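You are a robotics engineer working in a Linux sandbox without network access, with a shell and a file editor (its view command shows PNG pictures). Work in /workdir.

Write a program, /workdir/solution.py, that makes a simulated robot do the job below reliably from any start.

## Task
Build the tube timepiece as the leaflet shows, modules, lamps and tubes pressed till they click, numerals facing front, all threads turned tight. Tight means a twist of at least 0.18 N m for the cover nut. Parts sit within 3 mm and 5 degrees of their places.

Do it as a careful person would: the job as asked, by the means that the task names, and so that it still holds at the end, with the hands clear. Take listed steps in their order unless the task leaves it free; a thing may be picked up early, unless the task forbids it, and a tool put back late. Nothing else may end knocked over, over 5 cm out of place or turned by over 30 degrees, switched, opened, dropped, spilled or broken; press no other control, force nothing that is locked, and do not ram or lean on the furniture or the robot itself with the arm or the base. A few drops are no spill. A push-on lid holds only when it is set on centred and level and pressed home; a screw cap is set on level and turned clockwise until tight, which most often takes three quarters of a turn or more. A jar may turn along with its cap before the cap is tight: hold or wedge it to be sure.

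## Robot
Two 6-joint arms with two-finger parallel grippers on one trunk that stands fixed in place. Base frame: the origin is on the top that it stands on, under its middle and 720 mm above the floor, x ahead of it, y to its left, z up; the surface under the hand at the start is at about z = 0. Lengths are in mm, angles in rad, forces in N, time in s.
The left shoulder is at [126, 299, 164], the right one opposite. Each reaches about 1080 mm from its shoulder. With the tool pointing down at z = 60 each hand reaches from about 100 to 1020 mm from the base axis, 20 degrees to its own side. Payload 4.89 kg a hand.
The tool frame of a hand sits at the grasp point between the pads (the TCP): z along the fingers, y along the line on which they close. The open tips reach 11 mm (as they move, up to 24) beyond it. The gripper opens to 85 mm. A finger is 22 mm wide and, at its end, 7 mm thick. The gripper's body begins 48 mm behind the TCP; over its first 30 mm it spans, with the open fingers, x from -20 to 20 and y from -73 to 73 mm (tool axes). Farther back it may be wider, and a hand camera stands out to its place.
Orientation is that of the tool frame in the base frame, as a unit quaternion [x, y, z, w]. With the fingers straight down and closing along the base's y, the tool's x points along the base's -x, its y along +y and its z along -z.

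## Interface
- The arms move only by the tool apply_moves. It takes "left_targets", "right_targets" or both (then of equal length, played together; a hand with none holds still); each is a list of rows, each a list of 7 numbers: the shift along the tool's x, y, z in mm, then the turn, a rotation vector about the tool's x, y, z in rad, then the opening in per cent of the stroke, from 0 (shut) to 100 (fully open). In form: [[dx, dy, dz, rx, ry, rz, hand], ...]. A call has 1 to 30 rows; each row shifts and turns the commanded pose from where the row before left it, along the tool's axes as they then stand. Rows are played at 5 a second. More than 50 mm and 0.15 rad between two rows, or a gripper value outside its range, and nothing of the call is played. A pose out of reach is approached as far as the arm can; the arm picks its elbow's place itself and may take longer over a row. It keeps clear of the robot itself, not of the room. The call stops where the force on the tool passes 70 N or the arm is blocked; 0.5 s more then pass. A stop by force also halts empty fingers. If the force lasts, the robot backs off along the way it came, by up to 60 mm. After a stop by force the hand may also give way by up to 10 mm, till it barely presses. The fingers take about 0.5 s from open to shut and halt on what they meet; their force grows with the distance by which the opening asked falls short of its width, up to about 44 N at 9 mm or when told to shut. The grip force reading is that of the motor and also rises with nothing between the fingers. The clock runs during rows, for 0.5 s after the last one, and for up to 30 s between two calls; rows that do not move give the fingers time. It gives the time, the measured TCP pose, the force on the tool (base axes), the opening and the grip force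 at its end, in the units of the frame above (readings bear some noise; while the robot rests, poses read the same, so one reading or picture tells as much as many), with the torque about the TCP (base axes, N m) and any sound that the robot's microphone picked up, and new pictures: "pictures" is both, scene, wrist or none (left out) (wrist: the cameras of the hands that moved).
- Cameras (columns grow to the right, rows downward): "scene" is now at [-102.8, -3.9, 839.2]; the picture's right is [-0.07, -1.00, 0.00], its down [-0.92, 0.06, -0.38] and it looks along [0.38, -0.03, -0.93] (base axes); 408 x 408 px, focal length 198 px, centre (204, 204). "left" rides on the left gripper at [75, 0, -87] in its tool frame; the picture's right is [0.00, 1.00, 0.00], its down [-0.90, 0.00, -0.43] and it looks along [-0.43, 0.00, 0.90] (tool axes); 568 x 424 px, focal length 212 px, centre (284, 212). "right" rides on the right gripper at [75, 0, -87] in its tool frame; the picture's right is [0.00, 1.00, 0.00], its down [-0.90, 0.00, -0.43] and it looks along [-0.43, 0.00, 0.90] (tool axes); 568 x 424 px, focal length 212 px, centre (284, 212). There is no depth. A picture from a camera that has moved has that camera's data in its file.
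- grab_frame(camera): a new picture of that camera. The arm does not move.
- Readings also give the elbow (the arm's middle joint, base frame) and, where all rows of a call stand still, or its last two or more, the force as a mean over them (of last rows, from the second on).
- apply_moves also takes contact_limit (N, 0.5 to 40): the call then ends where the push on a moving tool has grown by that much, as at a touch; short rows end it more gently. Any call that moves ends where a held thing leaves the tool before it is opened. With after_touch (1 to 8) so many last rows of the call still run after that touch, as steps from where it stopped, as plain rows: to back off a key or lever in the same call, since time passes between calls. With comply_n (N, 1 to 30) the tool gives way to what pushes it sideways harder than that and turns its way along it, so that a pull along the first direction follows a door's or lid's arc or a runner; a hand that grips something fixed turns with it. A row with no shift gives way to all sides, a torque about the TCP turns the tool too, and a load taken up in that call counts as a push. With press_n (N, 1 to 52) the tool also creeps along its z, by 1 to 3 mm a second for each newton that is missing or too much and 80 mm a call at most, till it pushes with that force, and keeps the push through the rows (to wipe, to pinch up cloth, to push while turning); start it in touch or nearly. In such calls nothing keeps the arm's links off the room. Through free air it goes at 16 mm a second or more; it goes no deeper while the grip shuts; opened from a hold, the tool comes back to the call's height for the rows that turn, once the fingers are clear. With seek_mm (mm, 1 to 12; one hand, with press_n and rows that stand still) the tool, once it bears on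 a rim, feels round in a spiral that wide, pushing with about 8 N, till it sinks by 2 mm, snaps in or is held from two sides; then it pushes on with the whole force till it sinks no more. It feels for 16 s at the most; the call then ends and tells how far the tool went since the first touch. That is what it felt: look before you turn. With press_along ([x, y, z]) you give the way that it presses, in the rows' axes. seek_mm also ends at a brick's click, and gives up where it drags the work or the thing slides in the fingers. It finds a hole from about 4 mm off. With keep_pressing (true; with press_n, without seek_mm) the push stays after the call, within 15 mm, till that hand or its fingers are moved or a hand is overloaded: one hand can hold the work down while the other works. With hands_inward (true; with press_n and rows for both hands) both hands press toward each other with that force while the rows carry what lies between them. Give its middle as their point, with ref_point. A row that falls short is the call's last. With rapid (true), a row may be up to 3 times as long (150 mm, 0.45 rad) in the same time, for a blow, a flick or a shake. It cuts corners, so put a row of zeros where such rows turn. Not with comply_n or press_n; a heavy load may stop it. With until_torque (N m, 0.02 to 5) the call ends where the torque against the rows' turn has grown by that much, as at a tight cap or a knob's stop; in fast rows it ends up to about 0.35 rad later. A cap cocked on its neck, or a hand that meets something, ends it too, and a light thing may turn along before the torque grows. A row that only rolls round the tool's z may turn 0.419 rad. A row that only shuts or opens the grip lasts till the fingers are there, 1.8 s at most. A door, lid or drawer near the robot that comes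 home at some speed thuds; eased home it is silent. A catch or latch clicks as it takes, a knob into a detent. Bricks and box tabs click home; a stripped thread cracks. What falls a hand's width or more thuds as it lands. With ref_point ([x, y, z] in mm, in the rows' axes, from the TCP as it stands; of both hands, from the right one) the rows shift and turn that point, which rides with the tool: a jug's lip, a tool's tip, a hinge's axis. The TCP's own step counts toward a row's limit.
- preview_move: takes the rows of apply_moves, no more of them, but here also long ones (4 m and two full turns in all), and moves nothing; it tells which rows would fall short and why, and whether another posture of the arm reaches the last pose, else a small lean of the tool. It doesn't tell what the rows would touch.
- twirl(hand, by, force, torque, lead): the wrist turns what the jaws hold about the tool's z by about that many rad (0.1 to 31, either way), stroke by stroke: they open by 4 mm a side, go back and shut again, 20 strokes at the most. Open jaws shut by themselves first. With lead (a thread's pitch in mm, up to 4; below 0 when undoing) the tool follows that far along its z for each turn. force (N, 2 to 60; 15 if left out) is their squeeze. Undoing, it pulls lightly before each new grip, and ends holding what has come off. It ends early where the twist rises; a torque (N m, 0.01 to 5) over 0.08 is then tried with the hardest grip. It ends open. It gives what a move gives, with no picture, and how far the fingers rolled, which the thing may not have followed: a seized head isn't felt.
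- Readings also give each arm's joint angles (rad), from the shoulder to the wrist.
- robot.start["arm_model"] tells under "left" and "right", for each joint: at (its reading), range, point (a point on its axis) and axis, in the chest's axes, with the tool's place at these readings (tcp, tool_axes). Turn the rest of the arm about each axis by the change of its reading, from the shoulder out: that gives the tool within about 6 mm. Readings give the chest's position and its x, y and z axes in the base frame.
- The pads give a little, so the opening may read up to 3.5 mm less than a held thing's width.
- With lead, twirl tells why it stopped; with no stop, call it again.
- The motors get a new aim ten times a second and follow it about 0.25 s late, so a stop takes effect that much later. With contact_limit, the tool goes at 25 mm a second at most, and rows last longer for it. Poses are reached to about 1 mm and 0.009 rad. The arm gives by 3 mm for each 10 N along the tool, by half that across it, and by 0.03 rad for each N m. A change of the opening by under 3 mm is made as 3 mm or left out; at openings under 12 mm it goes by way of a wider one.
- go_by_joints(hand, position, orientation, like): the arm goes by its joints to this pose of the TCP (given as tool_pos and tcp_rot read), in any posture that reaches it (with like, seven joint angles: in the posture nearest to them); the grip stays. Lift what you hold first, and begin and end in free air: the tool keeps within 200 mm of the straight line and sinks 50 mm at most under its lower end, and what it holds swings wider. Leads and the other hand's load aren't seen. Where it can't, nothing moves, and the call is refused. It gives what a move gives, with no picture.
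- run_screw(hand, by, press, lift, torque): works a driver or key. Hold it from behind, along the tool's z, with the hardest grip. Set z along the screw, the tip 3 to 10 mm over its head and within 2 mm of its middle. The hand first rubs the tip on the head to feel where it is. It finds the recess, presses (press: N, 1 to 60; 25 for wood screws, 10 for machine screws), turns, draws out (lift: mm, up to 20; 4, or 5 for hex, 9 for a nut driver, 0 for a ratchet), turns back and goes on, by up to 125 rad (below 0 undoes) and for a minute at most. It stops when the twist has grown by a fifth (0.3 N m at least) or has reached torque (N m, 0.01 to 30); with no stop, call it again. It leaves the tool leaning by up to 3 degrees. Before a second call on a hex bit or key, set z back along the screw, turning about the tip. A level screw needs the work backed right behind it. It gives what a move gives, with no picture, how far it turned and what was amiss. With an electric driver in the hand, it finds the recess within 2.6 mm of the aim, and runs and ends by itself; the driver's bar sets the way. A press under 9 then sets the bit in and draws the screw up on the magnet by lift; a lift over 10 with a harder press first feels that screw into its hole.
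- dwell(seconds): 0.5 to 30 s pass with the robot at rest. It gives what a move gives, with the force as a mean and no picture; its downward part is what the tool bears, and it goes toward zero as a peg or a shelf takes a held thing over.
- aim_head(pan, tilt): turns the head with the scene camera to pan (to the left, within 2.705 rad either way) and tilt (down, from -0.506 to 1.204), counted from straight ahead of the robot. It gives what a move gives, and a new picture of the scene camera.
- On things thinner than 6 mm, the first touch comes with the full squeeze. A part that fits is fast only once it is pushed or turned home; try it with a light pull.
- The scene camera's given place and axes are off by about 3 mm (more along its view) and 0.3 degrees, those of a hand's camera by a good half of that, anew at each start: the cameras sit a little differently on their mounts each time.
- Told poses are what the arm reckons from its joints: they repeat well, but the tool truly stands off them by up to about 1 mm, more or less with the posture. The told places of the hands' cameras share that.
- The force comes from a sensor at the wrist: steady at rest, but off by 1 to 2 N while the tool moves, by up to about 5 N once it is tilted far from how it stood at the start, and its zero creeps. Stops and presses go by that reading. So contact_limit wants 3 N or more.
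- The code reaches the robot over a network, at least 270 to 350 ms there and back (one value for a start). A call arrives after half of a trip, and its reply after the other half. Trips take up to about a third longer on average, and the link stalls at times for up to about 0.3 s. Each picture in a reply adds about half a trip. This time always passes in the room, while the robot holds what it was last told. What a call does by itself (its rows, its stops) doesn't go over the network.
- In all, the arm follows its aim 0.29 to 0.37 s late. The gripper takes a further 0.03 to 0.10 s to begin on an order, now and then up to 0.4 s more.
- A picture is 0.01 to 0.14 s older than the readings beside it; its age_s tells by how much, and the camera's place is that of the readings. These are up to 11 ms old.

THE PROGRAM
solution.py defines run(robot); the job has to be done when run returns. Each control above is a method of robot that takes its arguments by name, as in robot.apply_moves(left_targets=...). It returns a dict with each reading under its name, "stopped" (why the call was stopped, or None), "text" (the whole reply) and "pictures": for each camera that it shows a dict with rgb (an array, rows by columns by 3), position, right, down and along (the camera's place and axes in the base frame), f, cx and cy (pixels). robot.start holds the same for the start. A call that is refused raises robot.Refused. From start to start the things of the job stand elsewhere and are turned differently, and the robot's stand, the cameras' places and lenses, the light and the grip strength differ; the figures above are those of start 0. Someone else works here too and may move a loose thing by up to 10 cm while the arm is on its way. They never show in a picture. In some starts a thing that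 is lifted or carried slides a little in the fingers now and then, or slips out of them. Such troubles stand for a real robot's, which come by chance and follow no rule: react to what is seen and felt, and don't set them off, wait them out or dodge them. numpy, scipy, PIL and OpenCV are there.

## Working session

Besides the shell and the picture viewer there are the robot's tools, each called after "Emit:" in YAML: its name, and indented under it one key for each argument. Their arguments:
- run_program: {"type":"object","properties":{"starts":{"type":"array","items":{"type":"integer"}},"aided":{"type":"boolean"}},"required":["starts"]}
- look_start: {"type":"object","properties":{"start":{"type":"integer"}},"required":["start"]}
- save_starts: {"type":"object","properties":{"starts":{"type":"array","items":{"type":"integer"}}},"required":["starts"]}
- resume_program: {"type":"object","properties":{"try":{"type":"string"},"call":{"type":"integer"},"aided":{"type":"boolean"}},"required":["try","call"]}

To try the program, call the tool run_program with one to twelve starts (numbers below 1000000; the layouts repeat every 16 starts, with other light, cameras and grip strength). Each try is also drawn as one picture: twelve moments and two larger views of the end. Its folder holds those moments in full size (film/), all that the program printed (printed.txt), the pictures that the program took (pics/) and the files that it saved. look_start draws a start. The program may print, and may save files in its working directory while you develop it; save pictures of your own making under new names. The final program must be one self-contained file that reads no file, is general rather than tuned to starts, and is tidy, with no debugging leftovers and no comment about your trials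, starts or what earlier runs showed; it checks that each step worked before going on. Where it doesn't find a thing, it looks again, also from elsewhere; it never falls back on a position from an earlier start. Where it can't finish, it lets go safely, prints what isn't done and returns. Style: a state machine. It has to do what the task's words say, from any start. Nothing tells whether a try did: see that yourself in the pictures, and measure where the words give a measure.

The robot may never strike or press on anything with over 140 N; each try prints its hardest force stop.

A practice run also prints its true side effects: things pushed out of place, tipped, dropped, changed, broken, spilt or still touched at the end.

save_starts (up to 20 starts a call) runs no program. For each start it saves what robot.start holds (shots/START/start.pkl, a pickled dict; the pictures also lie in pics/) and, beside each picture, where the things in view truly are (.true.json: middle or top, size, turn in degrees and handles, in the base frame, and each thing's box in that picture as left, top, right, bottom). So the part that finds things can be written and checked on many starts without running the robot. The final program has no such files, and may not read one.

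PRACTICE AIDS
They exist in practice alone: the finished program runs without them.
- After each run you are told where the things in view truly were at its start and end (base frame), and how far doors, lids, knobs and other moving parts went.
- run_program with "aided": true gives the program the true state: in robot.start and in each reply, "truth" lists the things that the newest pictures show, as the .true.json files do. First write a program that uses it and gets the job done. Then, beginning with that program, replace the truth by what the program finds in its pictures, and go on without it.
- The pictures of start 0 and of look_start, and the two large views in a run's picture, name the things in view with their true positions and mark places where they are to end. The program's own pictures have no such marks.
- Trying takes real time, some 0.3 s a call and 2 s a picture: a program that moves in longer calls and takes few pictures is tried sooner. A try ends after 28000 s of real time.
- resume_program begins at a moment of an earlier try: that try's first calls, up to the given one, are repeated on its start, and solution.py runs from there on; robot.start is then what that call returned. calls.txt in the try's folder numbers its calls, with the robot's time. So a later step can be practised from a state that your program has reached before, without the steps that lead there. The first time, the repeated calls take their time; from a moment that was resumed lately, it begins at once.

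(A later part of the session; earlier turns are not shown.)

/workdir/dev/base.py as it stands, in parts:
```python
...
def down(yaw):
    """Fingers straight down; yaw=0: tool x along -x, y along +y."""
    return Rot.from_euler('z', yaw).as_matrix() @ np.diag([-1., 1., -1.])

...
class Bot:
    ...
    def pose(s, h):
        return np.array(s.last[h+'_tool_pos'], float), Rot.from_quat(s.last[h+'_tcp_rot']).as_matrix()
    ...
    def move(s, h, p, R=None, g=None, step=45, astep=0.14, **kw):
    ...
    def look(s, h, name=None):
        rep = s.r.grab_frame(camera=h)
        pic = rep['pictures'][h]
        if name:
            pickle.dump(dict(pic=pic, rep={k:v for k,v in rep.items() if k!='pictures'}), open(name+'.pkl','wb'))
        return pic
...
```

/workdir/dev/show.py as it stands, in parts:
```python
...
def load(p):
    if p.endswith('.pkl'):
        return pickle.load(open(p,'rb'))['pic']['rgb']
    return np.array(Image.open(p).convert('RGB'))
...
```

View /workdir/view/a.png

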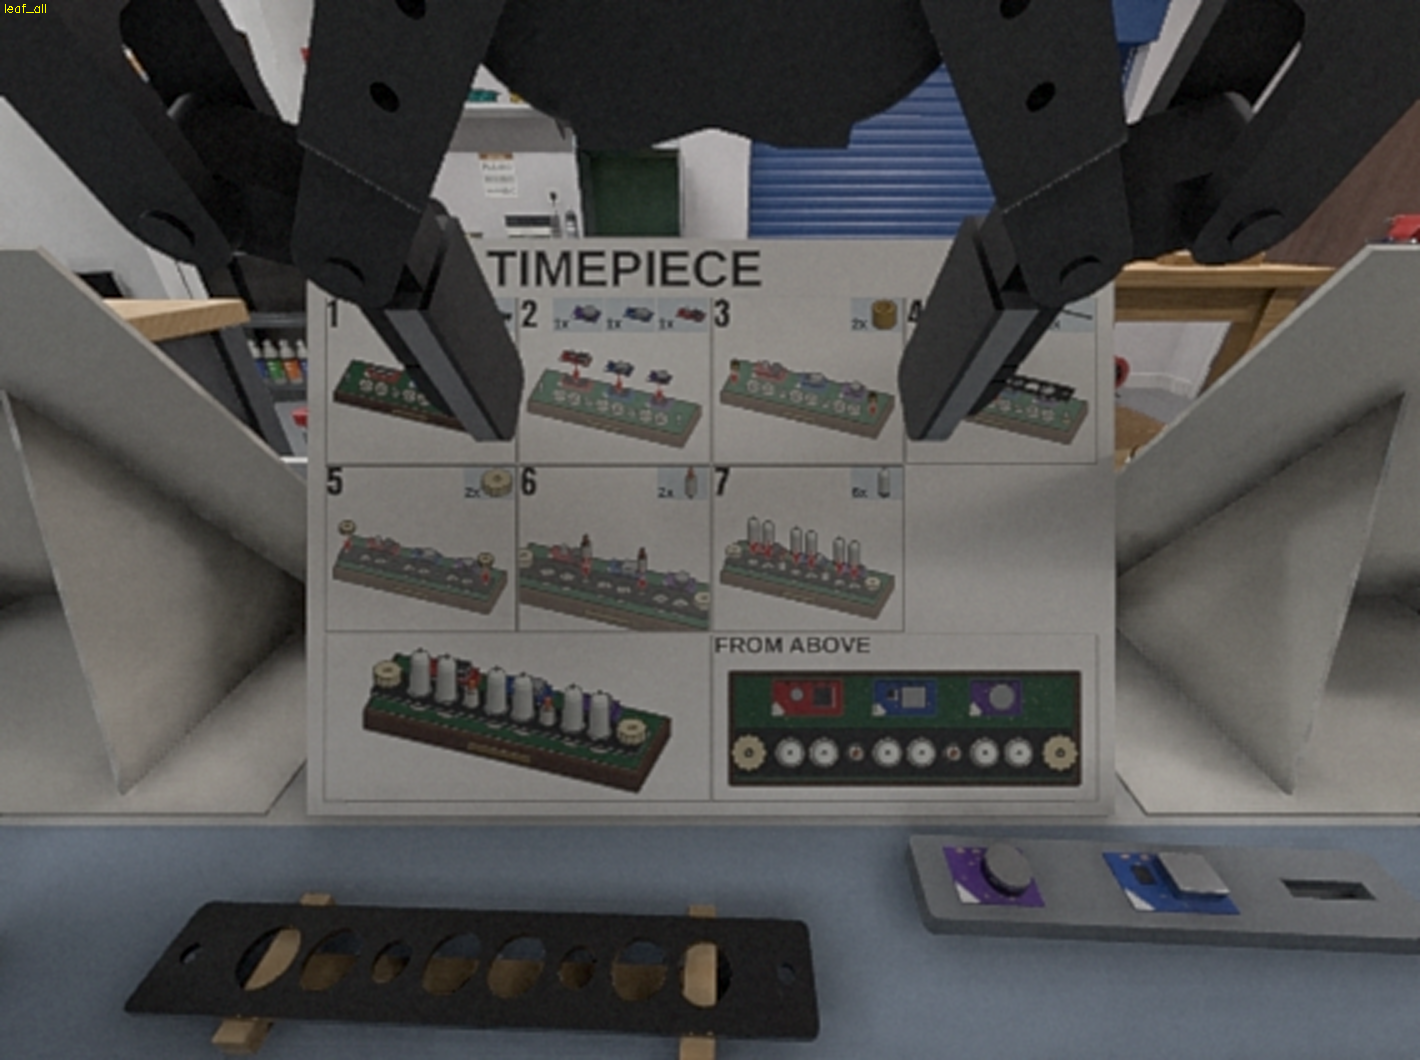

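View /workdir/view/b.png

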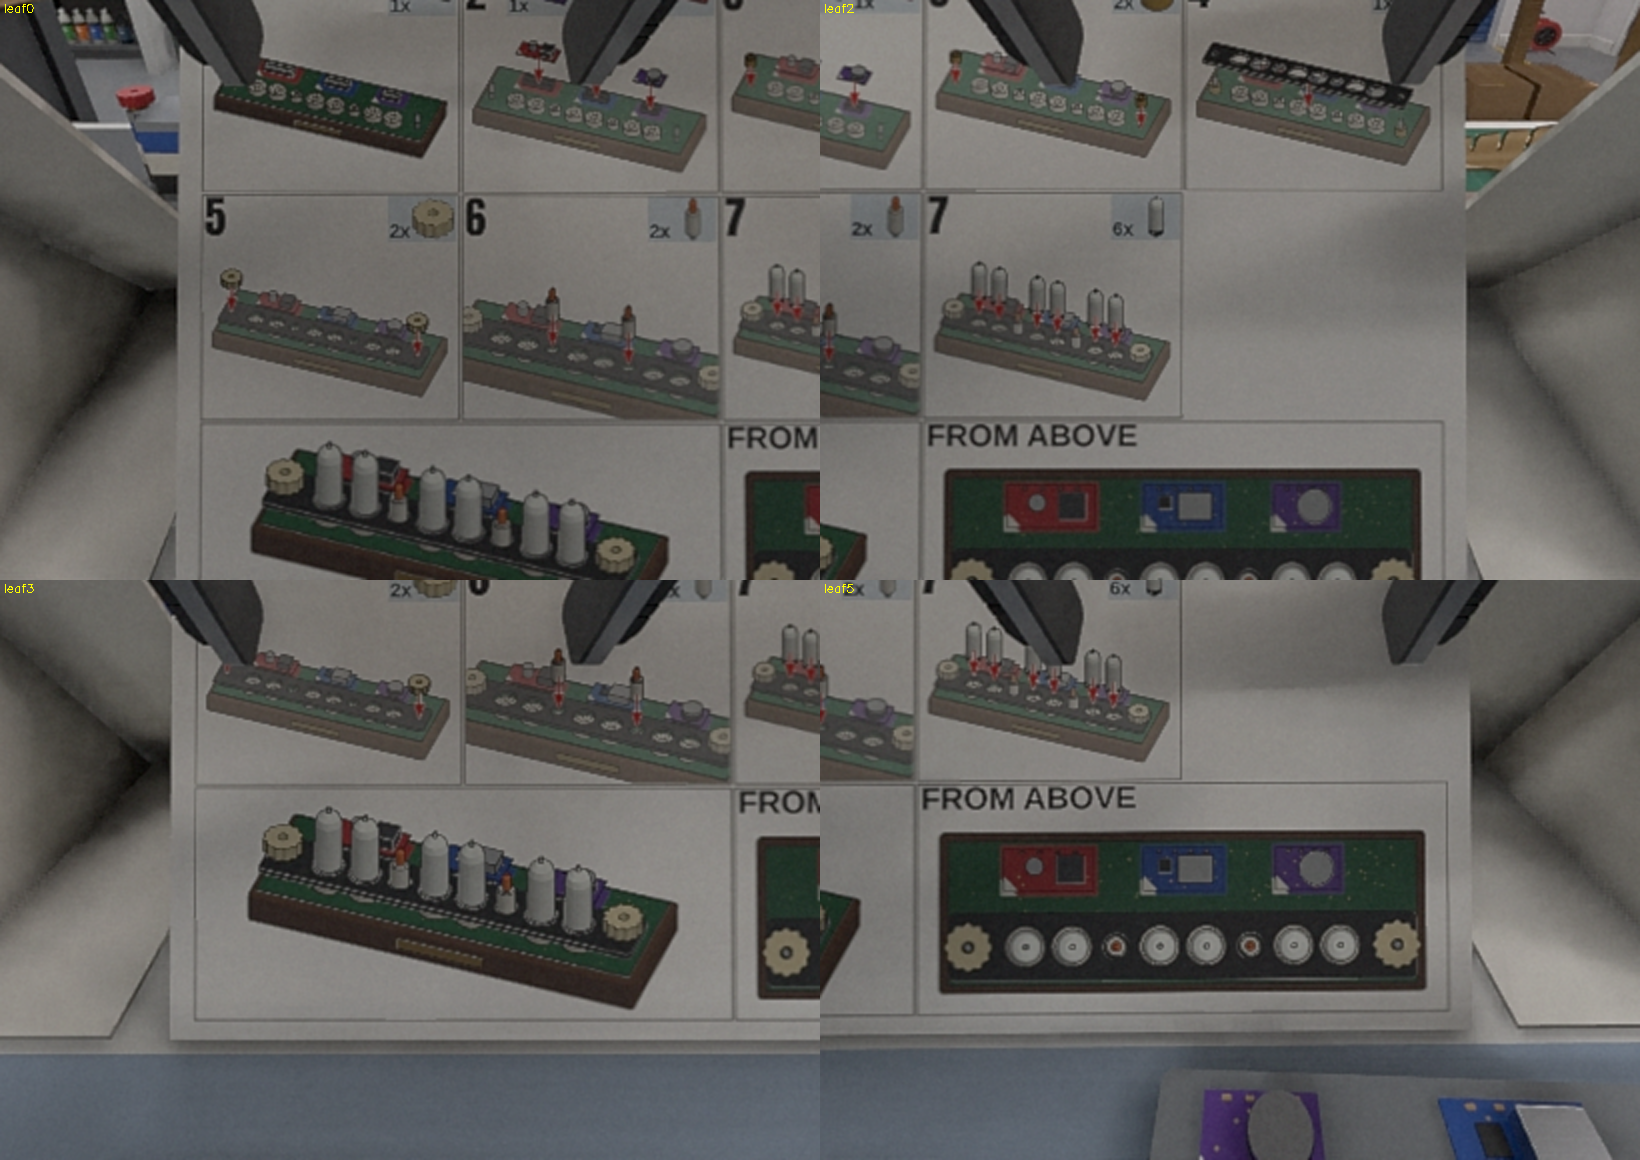

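```bash
cd /workdir; cat > dev/e2.py <<'EOF'
def run(robot):
    b = Bot(robot)
    Ry = lambda a: Rot.from_euler('y', a, degrees=True).as_matrix()
    Rz = lambda a: Rot.from_euler('z', a, degrees=True).as_matrix()
    b.move('right', [330, 0, 280], down(0))
    # plinth
    c=np.array([188,87,30.]); u=Rz(-124)@[1,0,0]
    R = down(np.radians(-34))
    for i,k in enumerate([-90,0,90]):
        p=c+u*k+Rz(-34)@[50,0,45]
        b.move('right', p, R); b.look('right','pl%d'%i)
    b.move('right', [300,-100,150], down(0))
    b.move('right', [340,-240,40], down(0)); b.look('right','nut')
    b.move('right', [340,-240,80], down(0));
    b.move('right', [400,-216,60], down(0)); b.look('right','mods')
    b.move('right', [350,-300,120], down(0));
    b.move('right', [330,-478,120], down(0));
    b.move('right', [300,-478,40], down(0)); b.look('right','sup')
    b.move('right', [330,-400,200], down(0));
    b.move('left', [350,400,200], down(0));
    b.move('left', [360,373,100], down(0)); b.look('left','tubes')
    b.move('left', [350,290,100], down(0)); b.look('left','tubes2')
    R = Ry(-40) @ down(0)
    b.move('left', [280,290,130], R);
    b.move('left', [265,250,60], R); b.look('left','tubes3')
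    b.move('left', [280,250,150], R);
    b.move('left', [350,250,150], down(0));
    b.move('left', [400,60,100], down(0)); b.look('left','cover')
EOF
cat dev/base.py dev/e2.py > solution.py
```

```text
(no output)
```

Emit:
run_program:
  starts: [0]
  aided: true

```text
start 0: the program ran to its end; ended at 38 s after 30 calls; force stops 0; side effects: none; picture: runs/004_start0/film.png
truly, at the start (base frame, mm): clock plinth middle [188.0, 87.0, 26.0], turned -124.0 degrees; cover spacer middle [312.0, -278.0, 6.0], turned 169.0 degrees; clock cover middle [374.0, 40.0, 14.0], turned -92.0 degrees; controller module middle [405.0, -255.0, 16.0], turned -92.0 degrees; timekeeper module middle [408.0, -178.0, 16.0], turned -92.0 degrees; cover nut middle [310.0, -215.0, 8.0], turned 75.0 degrees; digit tube middle [307.0, 423.0, 39.0], turned -91.0 degrees; digit tube middle [359.0, 422.0, 39.0], turned -56.0 degrees; digit tube middle [306.0, 373.0, 39.0], turned -111.0 degrees; digit tube middle [358.0, 372.0, 39.0], turned -81.0 degrees; digit tube middle [305.0, 323.0, 39.0], turned -131.0 degrees; digit tube middle [357.0, 322.0, 39.0], turned -76.0 degrees; dot lamp middle [304.0, 273.0, 29.0], turned -91.0 degrees; dot lamp middle [356.0, 272.0, 29.0], turned -91.0 degrees; leaflet middle [539.0, -50.0, 133.0], turned -90.0 degrees; cover rest middle [374.0, 40.0, 6.0], turned -92.0 degrees
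truly, at the end (base frame, mm): clock plinth middle [188.0, 87.0, 26.0], turned -124.0 degrees; cover spacer middle [312.0, -278.0, 6.0], turned 169.0 degrees; cover spacer middle [289.0, -324.0, 6.0], turned -17.0 degrees; clock cover middle [374.0, 40.0, 14.0], turned -92.0 degrees; supply module middle [257.0, -478.0, 10.0], turned 91.0 degrees; controller module middle [405.0, -255.0, 16.0], turned -92.0 degrees; timekeeper module middle [408.0, -178.0, 16.0], turned -92.0 degrees; cover nut middle [242.0, -156.0, 8.0], turned -41.0 degrees; cover nut middle [310.0, -215.0, 8.0], turned 75.0 degrees; digit tube middle [307.0, 423.0, 39.0], turned -91.0 degrees; digit tube middle [359.0, 422.0, 39.0], turned -56.0 degrees; digit tube middle [306.0, 373.0, 39.0], turned -111.0 degrees; digit tube middle [358.0, 372.0, 39.0], turned -81.0 degrees; digit tube middle [357.0, 322.0, 39.0], turned -76.0 degrees; dot lamp middle [356.0, 272.0, 29.0], turned -91.0 degrees; cover rest middle [374.0, 40.0, 6.0], turned -92.0 degrees
0, 1.759, 1.747, 1.571, 0.728]
right at [278.9 133.1  74.5] err [-0.9 -0.6 -0.5] f [0.2, -0.1, 0.0] gap 85.1 J [0.969, 0.41, 0.0, 1.81, 2.211, 1.574, 1.559]
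right at [229.2  59.3  74.6] err [-0.3  0.3 -0.4] f [0.5, 0.3, 0.0] gap 85.1 J [0.963, 0.23, 0.0, 2.072, 2.309, 1.567, 1.562]
right at [179.9 -15.9  75.6] err [ 0.8 -0.3  0.6] f [0.5, -0.1, -0.1] gap 85.1 J [0.96, 0.038, 0.0, 2.295, 2.335, 1.571, 1.548]
right at [300.3 -99.  149.6] err [ 0.3  1.  -0.4] f [0.4, 0.3, -0.5] gap 85.1 J [0.588, -0.148, 0.0, 2.231, 2.079, 1.573, 0.59]
right at [ 340.  -240.4   40.7] err [ 0.  -0.4  0.7] f [0.6, 0.6, -0.2] gap 85.1 J [0.155, -0.101, 0.0, 2.56, 2.461, 1.569, 0.148]
right at [ 340.1 -240.1   80.1] err [ 0.1 -0.1  0.1] f [0.5, 0.4, -0.1] gap 85.1 J [0.159, -0.216, 0.0, 2.505, 2.29, 1.573, 0.161]
right at [ 401.  -215.7   59.3] err [ 1.   0.3 -0.7] f [-0.1, -0.7, -0.5] gap 85.1 J [0.197, 0.021, 0.0, 2.37, 2.382, 1.573, 0.199]
right at [ 349.3 -300.3  119.4] err [-0.7 -0.3 -0.6] f [0.7, 0.7, -0.1] gap 85.1 J [-0.054, -0.377, 0.0, 2.477, 2.101, 1.566, -0.052]
right at [ 330.  -477.7  120.8] err [0.  0.3 0.8] f [-0.1, 0.4, 0.3] gap 85.1 J [-0.721, -0.522, 0.0, 2.539, 2.014, 1.567, -0.719]
right at [ 300.6 -478.5   40.6] err [ 0.6 -0.5  0.6] f [1.0, -0.9, 0.3] gap 85.1 J [-0.805, -0.433, 0.0, 2.756, 2.325, 1.576, -0.803]
right at [ 328.6 -399.4  199.6] err [-1.4  0.6 -0.4] f [0.1, 0.1, -0.7] gap 85.1 J [-0.445, -0.644, 0.0, 2.375, 1.738, 1.571, -0.452]
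left at [350.1 399.7 199.5] err [ 0.1 -0.3 -0.5] f [-0.4, 0.0, 0.5] gap 85.1 J [-0.408, -0.557, 0.0, 2.342, 1.784, 1.573, -0.408]
left at [360.2 372.3 100.9] err [ 0.2 -0.7  0.9] f [-0.4, -0.3, 0.4] gap 85.1 J [-0.298, -0.367, 0.0, 2.525, 2.157, 1.573, -0.298]
left at [349.4 290.7 100. ] err [-0.6  0.7  0. ] f [0.2, 0.4, -0.5] gap 85.1 J [-0.016, -0.323, 0.0, 2.506, 2.19, 1.571, -0.016]
left at [312.6 290.7 115.9] err [ 32.6   0.7 -14.1] f [1.9, -0.5, -0.2] gap 85.1 J [-0.033, -0.733, 0.0, 2.768, 2.416, 1.555, -0.03]
left at [312.6 290.6 115.5] err [47.6 40.6 55.5] f [1.4, -0.3, -0.4] gap 85.1 J [-0.033, -0.731, 0.0, 2.77, 2.416, 1.555, -0.03]
left at [312.6 290.6 115.5] err [ 32.6  40.6 -34.5] f [1.3, -0.1, -0.7] gap 85.1 J [-0.033, -0.731, 0.0, 2.77, 2.416, 1.555, -0.03]
left at [350.3 250.4 150.1] err [0.3 0.4 0.1] f [0.0, 0.3, 0.0] gap 85.1 J [0.124, -0.342, 0.0, 2.367, 2.021, 1.576, 0.122]
left at [400.6  59.8 100.9] err [ 0.6 -0.2  0.9] f [0.0, 0.1, -0.1] gap 85.1 J [0.539, 0.161, 0.0, 2.07, 2.229, 1.569, 0.539]
```

```bash
cd /workdir; R=runs/004_start0; python3 dev/show.py a $R/pl0.pkl $R/pl2.pkl $R/nut.pkl $R/mods.pkl -s 1.8 -r -g 0.8 --crop 60,0,510,300;  python3 dev/show.py b $R/tubes.pkl $R/tubes2.pkl $R/sup.pkl $R/cover.pkl -s 1.8 -r --crop 60,0,510,300 -g 0.8
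```

```text
(no output)
```

View /workdir/view/a.png

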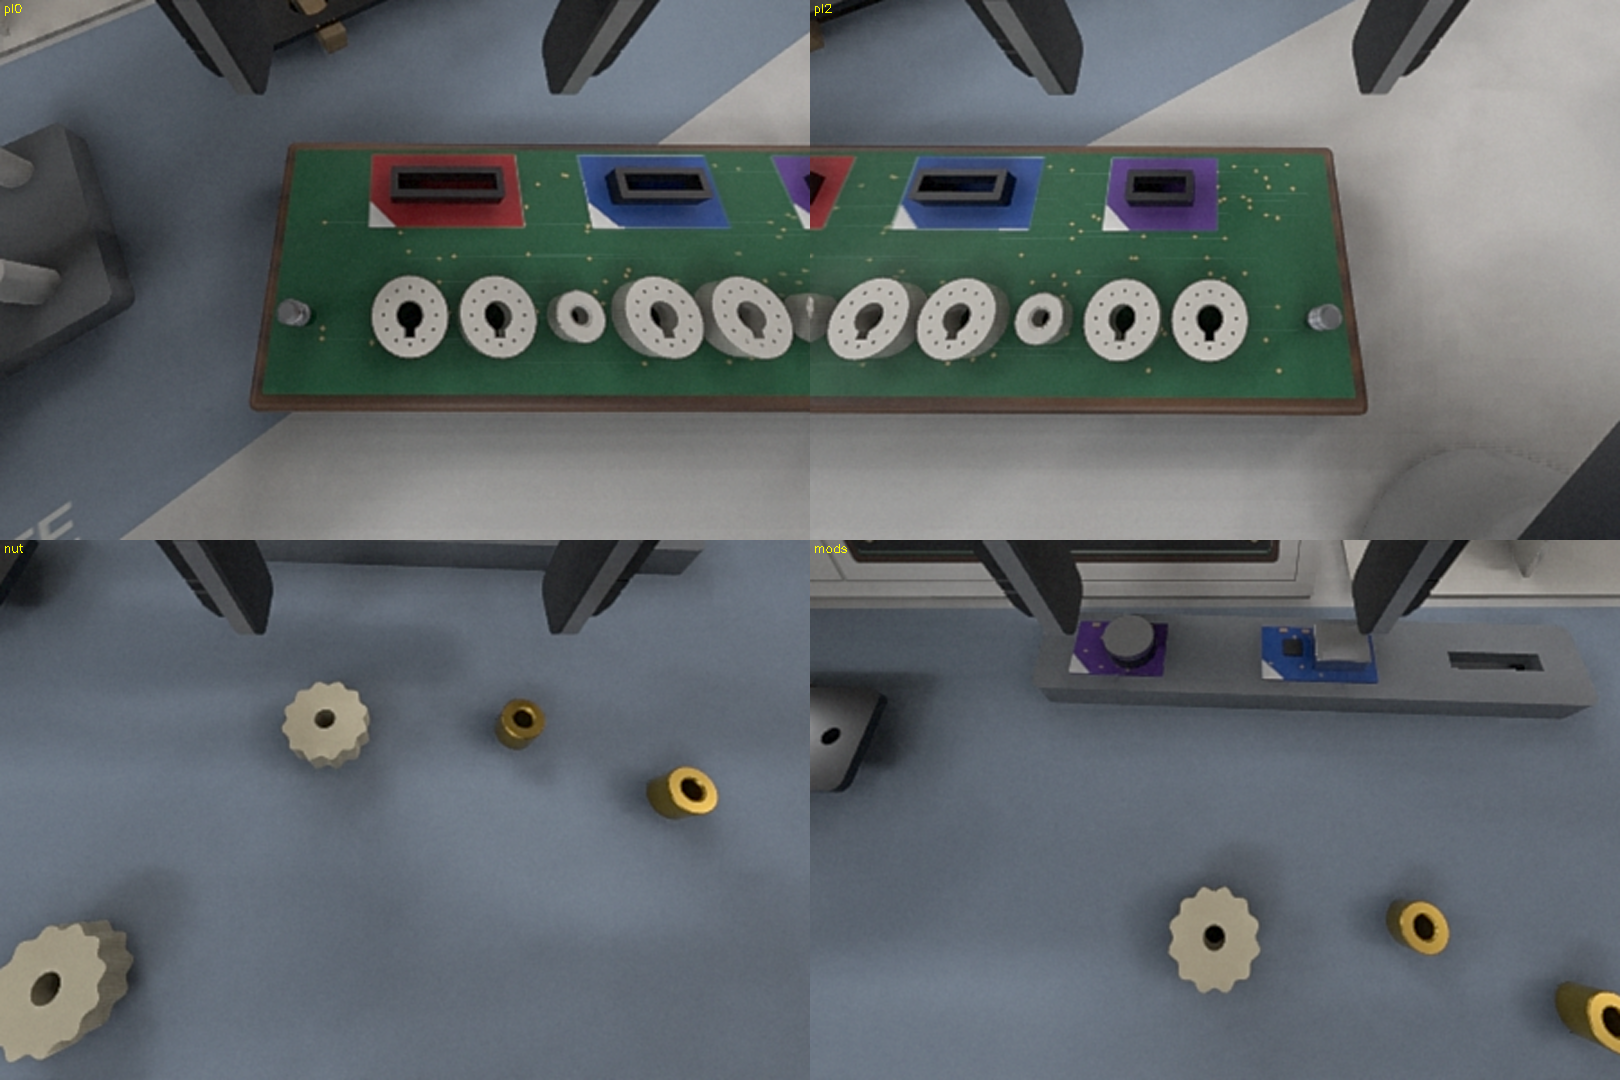

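View /workdir/view/b.png

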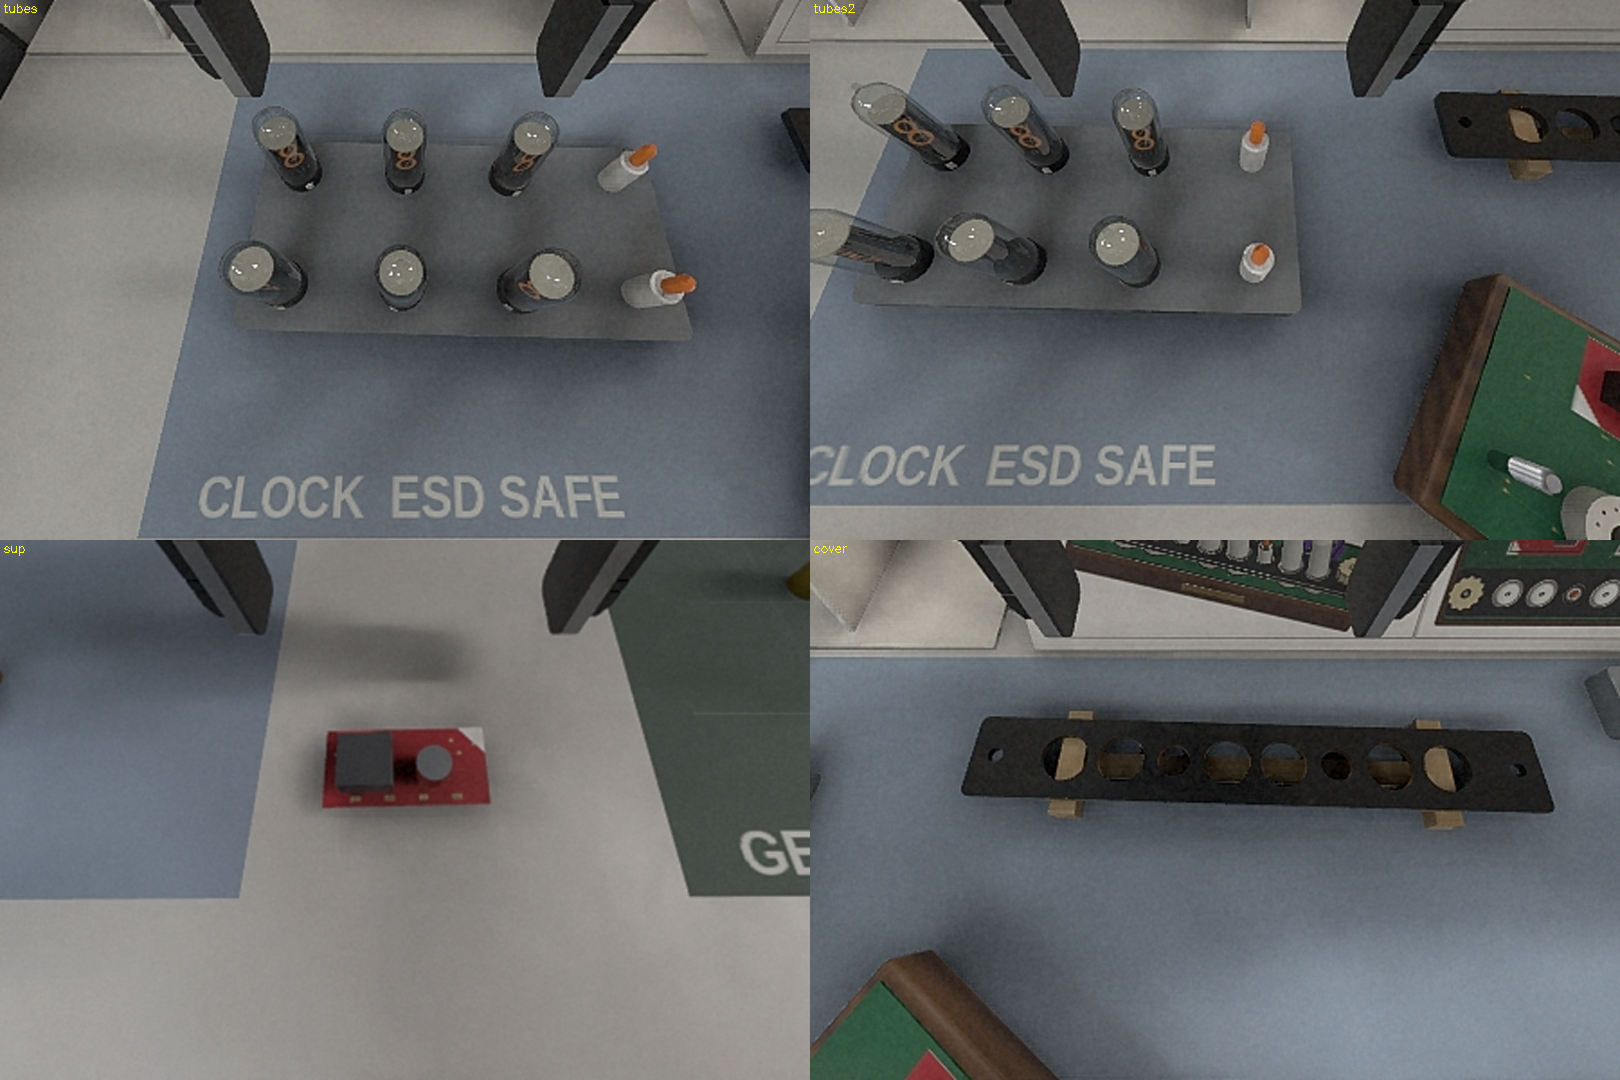

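```bash
cd /workdir; cat > dev/e3.py <<'EOF'
import json
def run(robot):
    b = Bot(robot)
    T={}
    def note(rep):
        for t in rep.get('truth') or []: T[(t['name'],tuple(t['centre']))]=t
    note(robot.start)
    def look(h,name):
        rep=robot.grab_frame(camera=h); note(rep)
        pickle.dump(dict(pic=rep['pictures'][h],rep=b.last,truth=rep.get('truth')),open(name+'.pkl','wb'))
    for h in ('left','right'):
        p,R=b.pose(h); b.move(h,[p[0],p[1],330],R)
    b.move('left',[330,700,330],down(0)); look('left','L0')
    b.move('right',[340,-450,330],down(0)); look('right','R0')
    look('scene','S0')
    b.move('right',[300,-200,330],down(0)); look('right','R1')
    b.move('right',[300,50,330],down(0)); look('right','R2')
    b.move('right',[340,-350,330],down(0));
    b.move('left',[340,450,330],down(0)); look('left','L1')
    b.move('left',[300,220,330],down(0)); look('left','L2')
    json.dump(list(T.values()),open('truth.json','w'))
EOF
cat dev/base.py dev/e3.py | sed 's/^        print(h, .at.*$//' > solution.py
```

```text
(no output)
```

Emit:
run_program:
  starts: [0,1,2,3,4,5,6,7]
  aided: true

```text
start 0: the program ran to its end; ended at 24 s after 16 calls; force stops 0; side effects: none; picture: runs/005_start0/film.png
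truly, at the start (base frame, mm): clock plinth middle [188.0, 87.0, 26.0], turned -124.0 degrees; cover spacer middle [312.0, -278.0, 6.0], turned 169.0 degrees; clock cover middle [374.0, 40.0, 14.0], turned -92.0 degrees; controller module middle [405.0, -255.0, 16.0], turned -92.0 degrees; timekeeper module middle [408.0, -178.0, 16.0], turned -92.0 degrees; cover nut middle [310.0, -215.0, 8.0], turned 75.0 degrees; digit tube middle [307.0, 423.0, 39.0], turned -91.0 degrees; digit tube middle [359.0, 422.0, 39.0], turned -56.0 degrees; digit tube middle [306.0, 373.0, 39.0], turned -111.0 degrees; digit tube middle [358.0, 372.0, 39.0], turned -81.0 degrees; digit tube middle [305.0, 323.0, 39.0], turned -131.0 degrees; digit tube middle [357.0, 322.0, 39.0], turned -76.0 degrees; dot lamp middle [304.0, 273.0, 29.0], turned -91.0 degrees; dot lamp middle [356.0, 272.0, 29.0], turned -91.0 degrees; leaflet middle [539.0, -50.0, 133.0], turned -90.0 degrees; cover rest middle [374.0, 40.0, 6.0], turned -92.0 degrees
truly, at the end (base frame, mm): clock plinth middle [188.0, 87.0, 26.0], turned -124.0 degrees; cover spacer middle [312.0, -278.0, 6.0], turned 169.0 degrees; cover spacer middle [289.0, -324.0, 6.0], turned -17.0 degrees; clock cover middle [374.0, 40.0, 14.0], turned -92.0 degrees; supply module middle [257.0, -478.0, 10.0], turned 91.0 degrees; controller module middle [405.0, -255.0, 16.0], turned -92.0 degrees; timekeeper module middle [408.0, -178.0, 16.0], turned -92.0 degrees; cover nut middle [242.0, -156.0, 8.0], turned -41.0 degrees; cover nut middle [310.0, -215.0, 8.0], turned 75.0 degrees; digit tube middle [307.0, 423.0, 39.0], turned -91.0 degrees; digit tube middle [359.0, 422.0, 39.0], turned -56.0 degrees; digit tube middle [306.0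, 373.0, 39.0], turned -111.0 degrees; digit tube middle [358.0, 372.0, 39.0], turned -81.0 degrees; digit tube middle [305.0, 323.0, 39.0], turned -131.0 degrees; digit tube middle [357.0, 322.0, 39.0], turned -76.0 degrees; dot lamp middle [304.0, 273.0, 29.0], turned -91.0 degrees

start 1: the program ran to its end; ended at 20 s after 16 calls; force stops 3, the hardest at 84 N; side effects: none; picture: runs/005_start1/film.png
truly, at the start (base frame, mm): clock plinth middle [186.0, -1.0, 26.0], turned 123.0 degrees; clock cover middle [402.0, -30.0, 14.0], turned -90.0 degrees; controller module middle [332.0, -283.0, 16.0], turned -88.0 degrees; timekeeper module middle [329.0, -205.0, 16.0], turned -88.0 degrees; digit tube middle [287.0, 326.0, 39.0], turned -70.0 degrees; digit tube middle [336.0, 344.0, 39.0], turned -35.0 degrees; digit tube middle [305.0, 279.0, 39.0], turned -90.0 degrees; digit tube middle [353.0, 297.0, 39.0], turned -60.0 degrees; digit tube middle [322.0, 232.0, 39.0], turned -110.0 degrees; digit tube middle [370.0, 250.0, 39.0], turned -55.0 degrees; dot lamp middle [339.0, 185.0, 29.0], turned -70.0 degrees; dot lamp middle [388.0, 203.0, 29.0], turned -70.0 degrees; leaflet middle [555.0, -100.0, 133.0], turned -88.0 degrees; leaflet middle [541.0, 345.0, 133.0], turned 90.0 degrees; yellow scrap tray middle [725.0, 420.0, 13.0], turned 90.0 degrees; cover rest middle [402.0, -30.0, 6.0], turned -90.0 degrees
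truly, at the end (base frame, mm): clock plinth middle [186.0, -1.0, 26.0], turned 123.0 degrees; cover spacer middle [279.0, -221.0, 6.0], turned 119.0 degrees; cover spacer middle [283.0, -172.0, 6.0], turned -51.0 degrees; clock cover middle [402.0, -30.0, 14.0], turned -90.0 degrees; supply module middle [268.0, -501.0, 10.0], turned 45.0 degrees; controller module middle [332.0, -283.0, 16.0], turned -88.0 degrees; timekeeper module middle [329.0, -205.0, 16.0], turned -88.0 degrees; cover nut middle [276.0, -379.0, 8.0], turned -90.0 degrees; cover nut middle [195.0, -381.0, 8.0], turned -57.0 degrees; digit tube middle [287.0, 326.0, 39.0], turned -70.0 degrees; digit tube middle [336.0, 344.0, 39.0], turned -35.0 degrees; digit tube middle [305.0, 279.0, 39.0], turned -90.0 degrees; digit tube middle [353.0, 297.0, 39.0], turned -60.0 degrees; digit tube middle [322.0, 232.0, 39.0], turned -110.0 degrees; digit tube middle [370.0, 250.0, 39.0], turned -55.0 degrees; dot lamp middle [339.0, 185.0, 29.0], turned -70.0 degrees
stopped stopped in row 3 (left hand): the force on the tool passed its limit at 79 N (the readings are from after the stop); the commanded pose is now the measured one
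stopped stopped in row 3 (left hand): the force on the tool passed its limit at 84 N (the readings are from after the stop); the commanded pose is now the measured one
stopped stopped in row 3 (left hand): the force on the tool passed its limit at 70 N (the readings are from after the stop); the commanded pose is now the measured one

start 2: the program ran to its end; ended at 24 s after 16 calls; force stops 0; side effects: none; picture: runs/005_start2/film.png
truly, at the start (base frame, mm): clock plinth middle [166.0, 194.0, 26.0], turned -34.0 degrees; cover spacer middle [197.0, -188.0, 6.0], turned -64.0 degrees; cover spacer middle [275.0, 38.0, 6.0], turned 17.0 degrees; clock cover middle [369.0, 299.0, 14.0], turned -98.0 degrees; supply module middle [371.0, -239.0, 10.0], turned -2.0 degrees; controller module middle [385.0, -62.0, 16.0], turned -96.0 degrees; timekeeper module middle [393.0, 16.0, 16.0], turned -96.0 degrees; cover nut middle [265.0, -6.0, 8.0], turned 139.0 degrees; cover nut middle [338.0, 91.0, 8.0], turned 15.0 degrees; digit tube middle [241.0, 574.0, 39.0], turned -90.0 degrees; digit tube middle [293.0, 574.0, 39.0], turned -55.0 degrees; digit tube middle [241.0, 524.0, 39.0], turned -110.0 degrees; digit tube middle [293.0, 524.0, 39.0], turned -80.0 degrees; digit tube middle [241.0, 474.0, 39.0], turned -130.0 degrees; digit tube middle [293.0, 474.0, 39.0], turned -75.0 degrees; dot lamp middle [241.0, 424.0, 29.0], turned -90.0 degrees
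truly, at the end (base frame, mm): clock plinth middle [166.0, 194.0, 26.0], turned -34.0 degrees; cover spacer middle [197.0, -188.0, 6.0], turned -64.0 degrees; cover spacer middle [275.0, 38.0, 6.0], turned 17.0 degrees; clock cover middle [369.0, 299.0, 14.0], turned -98.0 degrees; supply module middle [371.0, -239.0, 10.0], turned -2.0 degrees; controller module middle [385.0, -62.0, 16.0], turned -96.0 degrees; timekeeper module middle [393.0, 16.0, 16.0], turned -96.0 degrees; cover nut middle [265.0, -6.0, 8.0], turned 139.0 degrees; cover nut middle [338.0, 91.0, 8.0], turned 15.0 degrees; digit tube middle [241.0, 574.0, 39.0], turned -90.0 degrees; digit tube middle [293.0, 574.0, 39.0], turned -55.0 degrees; digit tube middle [241.0, 524.0, 39.0], turned -110.0 degrees; digit tube middle [293.0, 524.0, 39.0], turned -80.0 degrees; digit tube middle [241.0, 474.0, 39.0], turned -130.0 degrees; digit tube middle [293.0, 474.0, 39.0], turned -75.0 degrees; dot lamp middle [241.0, 424.0, 29.0], turned -90.0 degrees

start 3: the program ran to its end; ended at 22 s after 16 calls; force stops 0; side effects: none; picture: runs/005_start3/film.png
truly, at the start (base frame, mm): clock plinth middle [220.0, 118.0, 26.0], turned 112.0 degrees; cover spacer middle [263.0, -60.0, 6.0], turned -37.0 degrees; clock cover middle [384.0, 94.0, 14.0], turned -98.0 degrees; supply module middle [405.0, -288.0, 17.0], turned -90.0 degrees; controller module middle [405.0, -218.0, 16.0], turned -90.0 degrees; timekeeper module middle [405.0, -140.0, 16.0], turned -90.0 degrees; cover nut middle [268.0, -101.0, 8.0], turned -23.0 degrees; cover nut middle [351.0, -192.0, 8.0], turned 67.0 degrees; digit tube middle [294.0, 445.0, 39.0], turned -74.0 degrees; digit tube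 middle [343.0, 460.0, 39.0], turned -39.0 degrees; digit tube middle [308.0, 397.0, 39.0], turned -94.0 degrees; digit tube middle [358.0, 412.0, 39.0], turned -64.0 degrees; digit tube middle [322.0, 349.0, 39.0], turned -114.0 degrees; digit tube middle [372.0, 364.0, 39.0], turned -59.0 degrees; dot lamp middle [336.0, 302.0, 29.0], turned -74.0 degrees; dot lamp middle [386.0, 316.0, 29.0], turned -74.0 degrees
truly, at the end (base frame, mm): clock plinth middle [220.0, 118.0, 26.0], turned 112.0 degrees; cover spacer middle [210.0, -385.0, 6.0], turned 172.0 degrees; cover spacer middle [263.0, -60.0, 6.0], turned -37.0 degrees; clock cover middle [384.0, 94.0, 14.0], turned -98.0 degrees; supply module middle [405.0, -288.0, 17.0], turned -90.0 degrees; controller module middle [405.0, -218.0, 16.0], turned -90.0 degrees; timekeeper module middle [405.0, -140.0, 16.0], turned -90.0 degrees; cover nut middle [268.0, -101.0, 8.0], turned -23.0 degrees; cover nut middle [351.0, -192.0, 8.0], turned 67.0 degrees; digit tube middle [294.0, 445.0, 39.0], turned -74.0 degrees; digit tube middle [343.0, 460.0, 39.0], turned -39.0 degrees; digit tube middle [308.0, 397.0, 39.0], turned -94.0 degrees; digit tube middle [358.0, 412.0, 39.0], turned -64.0 degrees; digit tube middle [322.0, 349.0, 39.0], turned -114.0 degrees; digit tube middle [372.0, 364.0, 39.0], turned -59.0 degrees; dot lamp middle [336.0, 302.0, 29.0], turned -74.0 degrees

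start 4: the program ran to its end; ended at 23 s after 16 calls; force stops 0; side effects: none; picture: runs/005_start4/film.png
truly, at the start (base frame, mm): clock plinth middle [184.0, 4.0, 26.0], turned 60.0 degrees; clock cover middle [386.0, 38.0, 14.0], turned -96.0 degrees; supply module middle [404.0, -346.0, 17.0], turned -90.0 degrees; controller module middle [404.0, -276.0, 16.0], turned -90.0 degrees; timekeeper module middle [404.0, -198.0, 16.0], turned -90.0 degrees; cover nut middle [334.0, -294.0, 8.0], turned -115.0 degrees; digit tube middle [310.0, 377.0, 39.0], turned -112.0 degrees; digit tube middle [358.0, 358.0, 39.0], turned -77.0 degrees; digit tube middle [292.0, 331.0, 39.0], turned -132.0 degrees; digit tube middle [340.0, 312.0, 39.0], turned -102.0 degrees; digit tube middle [273.0, 284.0, 39.0], turned -152.0 degrees; digit tube middle [322.0, 265.0, 39.0], turned -97.0 degrees; dot lamp middle [255.0, 238.0, 29.0], turned -112.0 degrees; dot lamp middle [308.0, 186.0, 6.0], turned -100.0 degrees; leaflet middle [554.0, -49.0, 133.0], turned -94.0 degrees; leaflet middle [541.0, 395.0, 133.0], turned 90.0 degrees
truly, at the end (base frame, mm): clock plinth middle [184.0, 4.0, 26.0], turned 60.0 degrees; cover spacer middle [298.0, -177.0, 6.0], turned -66.0 degrees; cover spacer middle [259.0, -175.0, 6.0], turned -162.0 degrees; clock cover middle [386.0, 38.0, 14.0], turned -96.0 degrees; supply module middle [404.0, -346.0, 17.0], turned -90.0 degrees; controller module middle [404.0, -276.0, 16.0], turned -90.0 degrees; timekeeper module middle [404.0, -198.0, 16.0], turned -90.0 degrees; cover nut middle [334.0, -294.0, 8.0], turned -115.0 degrees; cover nut middle [245.0, -251.0, 8.0], turned -48.0 degrees; digit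 tube middle [310.0, 377.0, 39.0], turned -112.0 degrees; digit tube middle [358.0, 358.0, 39.0], turned -77.0 degrees; digit tube middle [292.0, 331.0, 39.0], turned -132.0 degrees; digit tube middle [340.0, 312.0, 39.0], turned -102.0 degrees; digit tube middle [273.0, 284.0, 39.0], turned -152.0 degrees; digit tube middle [322.0, 265.0, 39.0], turned -97.0 degrees; dot lamp middle [255.0, 238.0, 29.0], turned -112.0 degrees

start 5: the program ran to its end; ended at 23 s after 16 calls; force stops 1, the hardest at 74 N; side effects: none; picture: runs/005_start5/film.png
truly, at the start (base frame, mm): clock plinth middle [130.0, -135.0, 26.0], turned 7.0 degrees; cover spacer middle [254.0, -12.0, 6.0], turned 118.0 degrees; clock cover middle [402.0, 20.0, 14.0], turned -90.0 degrees; supply module middle [335.0, -345.0, 17.0], turned -114.0 degrees; controller module middle [364.0, -281.0, 16.0], turned -114.0 degrees; timekeeper module middle [396.0, -210.0, 16.0], turned -114.0 degrees; cover nut middle [267.0, -430.0, 8.0], turned -86.0 degrees; digit tube middle [256.0, 310.0, 39.0], turned -98.0 degrees; digit tube middle [307.0, 302.0, 39.0], turned -63.0 degrees; digit tube middle [249.0, 260.0, 39.0], turned -118.0 degrees; digit tube middle [300.0, 253.0, 39.0], turned -88.0 degrees; digit tube middle [241.0, 211.0, 39.0], turned -138.0 degrees; digit tube middle [293.0, 203.0, 39.0], turned -83.0 degrees; dot lamp middle [286.0, 154.0, 29.0], turned -98.0 degrees; hood nut middle [725.0, 296.0, 125.0], turned 90.0 degrees; inlet hood middle [725.0, 230.0, 127.0], turned 90.0 degrees
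truly, at the end (base frame, mm): clock plinth middle [130.0, -135.0, 26.0], turned 7.0 degrees; cover spacer middle [254.0, -12.0, 6.0], turned 118.0 degrees; cover spacer middle [122.0, -292.0, 6.0], turned 108.0 degrees; clock cover middle [402.0, 20.0, 14.0], turned -90.0 degrees; supply module middle [335.0, -345.0, 17.0], turned -114.0 degrees; controller module middle [364.0, -281.0, 16.0], turned -114.0 degrees; timekeeper module middle [396.0, -210.0, 16.0], turned -114.0 degrees; cover nut middle [208.0, 80.0, 8.0], turned -76.0 degrees; cover nut middle [267.0, -430.0, 8.0], turned -86.0 degrees; digit tube middle [256.0, 310.0, 39.0], turned -98.0 degrees; digit tube middle [307.0, 302.0, 39.0], turned -63.0 degrees; digit tube middle [249.0, 260.0, 39.0], turned -118.0 degrees; digit tube middle [300.0, 253.0, 39.0], turned -88.0 degrees; digit tube middle [241.0, 211.0, 39.0], turned -138.0 degrees; digit tube middle [293.0, 203.0, 39.0], turned -83.0 degrees; dot lamp middle [234.0, 162.0, 29.0], turned -98.0 degrees
stopped stopped in row 9 (left hand): the force on the tool passed its limit at 74 N (the readings are from after the stop); the commanded pose is now the measured one

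start 6: the program ran to its end; ended at 21 s after 16 calls; force stops 0; side effects: none; picture: runs/005_start6/film.png
truly, at the start (base frame, mm): clock plinth middle [178.0, 46.0, 26.0], turned -105.0 degrees; cover spacer middle [278.0, -310.0, 6.0], turned 114.0 degrees; clock cover middle [330.0, 38.0, 14.0], turned -95.0 degrees; supply module middle [354.0, -325.0, 17.0], turned -93.0 degrees; controller module middle [357.0, -255.0, 16.0], turned -93.0 degrees; timekeeper module middle [360.0, -177.0, 16.0], turned -93.0 degrees; cover nut middle [272.0, -222.0, 8.0], turned -80.0 degrees; digit tube middle [223.0, 408.0, 39.0], turned -90.0 degrees; digit tube middle [275.0, 408.0, 39.0], turned -55.0 degrees; digit tube middle [223.0, 358.0, 39.0], turned -110.0 degrees; digit tube middle [275.0, 358.0, 39.0], turned -80.0 degrees; digit tube middle [223.0, 308.0, 39.0], turned -130.0 degrees; digit tube middle [275.0, 308.0, 39.0], turned -75.0 degrees; dot lamp middle [275.0, 258.0, 29.0], turned -90.0 degrees; leaflet middle [494.0, -43.0, 133.0], turned -90.0 degrees; hood nut middle [675.0, 164.0, 125.0], turned 90.0 degrees
truly, at the end (base frame, mm): clock plinth middle [178.0, 46.0, 26.0], turned -105.0 degrees; cover spacer middle [233.0, -293.0, 6.0], turned 145.0 degrees; cover spacer middle [278.0, -310.0, 6.0], turned 114.0 degrees; clock cover middle [330.0, 38.0, 14.0], turned -95.0 degrees; supply module middle [354.0, -325.0, 17.0], turned -93.0 degrees; controller module middle [357.0, -255.0, 16.0], turned -93.0 degrees; timekeeper module middle [360.0, -177.0, 16.0], turned -93.0 degrees; cover nut middle [272.0, -222.0, 8.0], turned -80.0 degrees; cover nut middle [203.0, -191.0, 8.0], turned 1.0 degrees; digit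 tube middle [223.0, 408.0, 39.0], turned -90.0 degrees; digit tube middle [275.0, 408.0, 39.0], turned -55.0 degrees; digit tube middle [223.0, 358.0, 39.0], turned -110.0 degrees; digit tube middle [275.0, 358.0, 39.0], turned -80.0 degrees; digit tube middle [223.0, 308.0, 39.0], turned -130.0 degrees; digit tube middle [275.0, 308.0, 39.0], turned -75.0 degrees; dot lamp middle [223.0, 258.0, 29.0], turned -90.0 degrees

start 7: the program ran to its end; ended at 25 s after 16 calls; force stops 0; side effects: none; picture: runs/005_start7/film.png
truly, at the start (base frame, mm): clock plinth middle [201.0, 44.0, 26.0], turned -40.0 degrees; cover spacer middle [308.0, -205.0, 6.0], turned 135.0 degrees; clock cover middle [398.0, 58.0, 14.0], turned -90.0 degrees; supply module middle [387.0, -346.0, 17.0], turned -83.0 degrees; controller module middle [379.0, -277.0, 16.0], turned -83.0 degrees; timekeeper module middle [371.0, -199.0, 16.0], turned -83.0 degrees; digit tube middle [342.0, 384.0, 39.0], turned -98.0 degrees; digit tube middle [394.0, 377.0, 39.0], turned -63.0 degrees; digit tube middle [335.0, 334.0, 39.0], turned -118.0 degrees; digit tube middle [387.0, 327.0, 39.0], turned -88.0 degrees; digit tube middle [328.0, 285.0, 39.0], turned -138.0 degrees; digit tube middle [380.0, 278.0, 39.0], turned -83.0 degrees; dot lamp middle [321.0, 235.0, 29.0], turned -98.0 degrees; dot lamp middle [373.0, 228.0, 29.0], turned -98.0 degrees; leaflet middle [553.0, -45.0, 133.0], turned -88.0 degrees; leaflet middle [541.0, 395.0, 133.0], turned 90.0 degrees
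truly, at the end (base frame, mm): clock plinth middle [201.0, 44.0, 26.0], turned -40.0 degrees; cover spacer middle [308.0, -205.0, 6.0], turned 135.0 degrees; cover spacer middle [367.0, -415.0, 6.0], turned 85.0 degrees; clock cover middle [398.0, 58.0, 14.0], turned -90.0 degrees; supply module middle [387.0, -346.0, 17.0], turned -83.0 degrees; controller module middle [379.0, -277.0, 16.0], turned -83.0 degrees; timekeeper module middle [371.0, -199.0, 16.0], turned -83.0 degrees; cover nut middle [193.0, -318.0, 8.0], turned 152.0 degrees; cover nut middle [146.0, -169.0, 8.0], turned 37.0 degrees; digit tube middle [342.0, 384.0, 39.0], turned -98.0 degrees; digit tube middle [394.0, 377.0, 39.0], turned -63.0 degrees; digit tube middle [335.0, 334.0, 39.0], turned -118.0 degrees; digit tube middle [387.0, 327.0, 39.0], turned -88.0 degrees; digit tube middle [328.0, 285.0, 39.0], turned -138.0 degrees; digit tube middle [380.0, 278.0, 39.0], turned -83.0 degrees; dot lamp middle [321.0, 235.0, 29.0], turned -98.0 degrees
```

```bash
cd /workdir; python3 dev/show.py a runs/005_start1/L0.pkl runs/005_start1/S0.pkl runs/005_start5/L0.pkl runs/005_start5/S0.pkl runs/005_start2/L0.pkl runs/005_start2/S0.pkl -s 1 -c 2 -g 0.8; python3 -c "
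import pickle
for s in (1,5):
    d=pickle.load(open(f'runs/005_start{s}/L0.pkl','rb')); print(d['rep']['text'][:700])
"
```

```text
time_s: 3.8
left_tool_pos: [555.2, 546.7, 328.4]
left_tcp_rot: [0.007, 0.999, 0.023, -0.035]
left_ft_force: [1.6, -1.3, -0.4]
left_torque: [0.15, 0.19, 0.01]
left_finger_gap: 85.2
left_gripper_force: 0.1
left_joint angles: [-0.48, 0.037, 0.0, 1.573, 1.569, 1.644, -0.492]
left_elbow: [77.1, 421.0, 589.2]
right_tool_pos: [554.1, -89.3, 329.7]
right_tcp_rot: [-0.001, 1.0, 0.0, 0.0]
right_ft_force: [-0.1, -0.1, -0.2]
right_torque: [0.01, -0.03, 0.0]
right_finger_gap: 85.2
right_gripper_force: 0.1
right_joint angles: [0.361, 0.206, 0.0, 1.386, 1.593, 1.571, 0.361]
right_elbow: [139.0, -382.9, 580.0]
left joints allow a turn about the tool's z of: [2.443, -3.491]
chest position: [-0.1, -0.1, 164.1
time_s: 5.0
left_tool_pos: [446.1, 550.7, 332.5]
left_tcp_rot: [0.016, 1.0, -0.001, 0.007]
left_ft_force: [-0.3, 0.4, 0.1]
left_torque: [-0.08, 0.0, 0.01]
left_finger_gap: 78.4
left_gripper_force: 0.2
left_joint angles: [-0.667, -0.262, 0.0, 1.834, 1.581, 1.56, -0.7]
left_elbow: [-21.7, 346.0, 575.1]
right_tool_pos: [468.4, -77.1, 330.5]
right_tcp_rot: [-0.001, 1.0, 0.001, -0.001]
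right_ft_force: [0.3, -0.3, -0.1]
right_torque: [0.04, 0.04, 0.02]
right_finger_gap: 85.2
right_gripper_force: 0.1
right_joint angles: [0.443, 0.058, 0.0, 1.553, 1.611, 1.569, 0.442]
right_elbow: [79.0, -403.0, 588.0]
left joints allow a turn about the tool's z of: [2.269, -3.665]
chest position: [-0.0, 0.1, 164.0]
```

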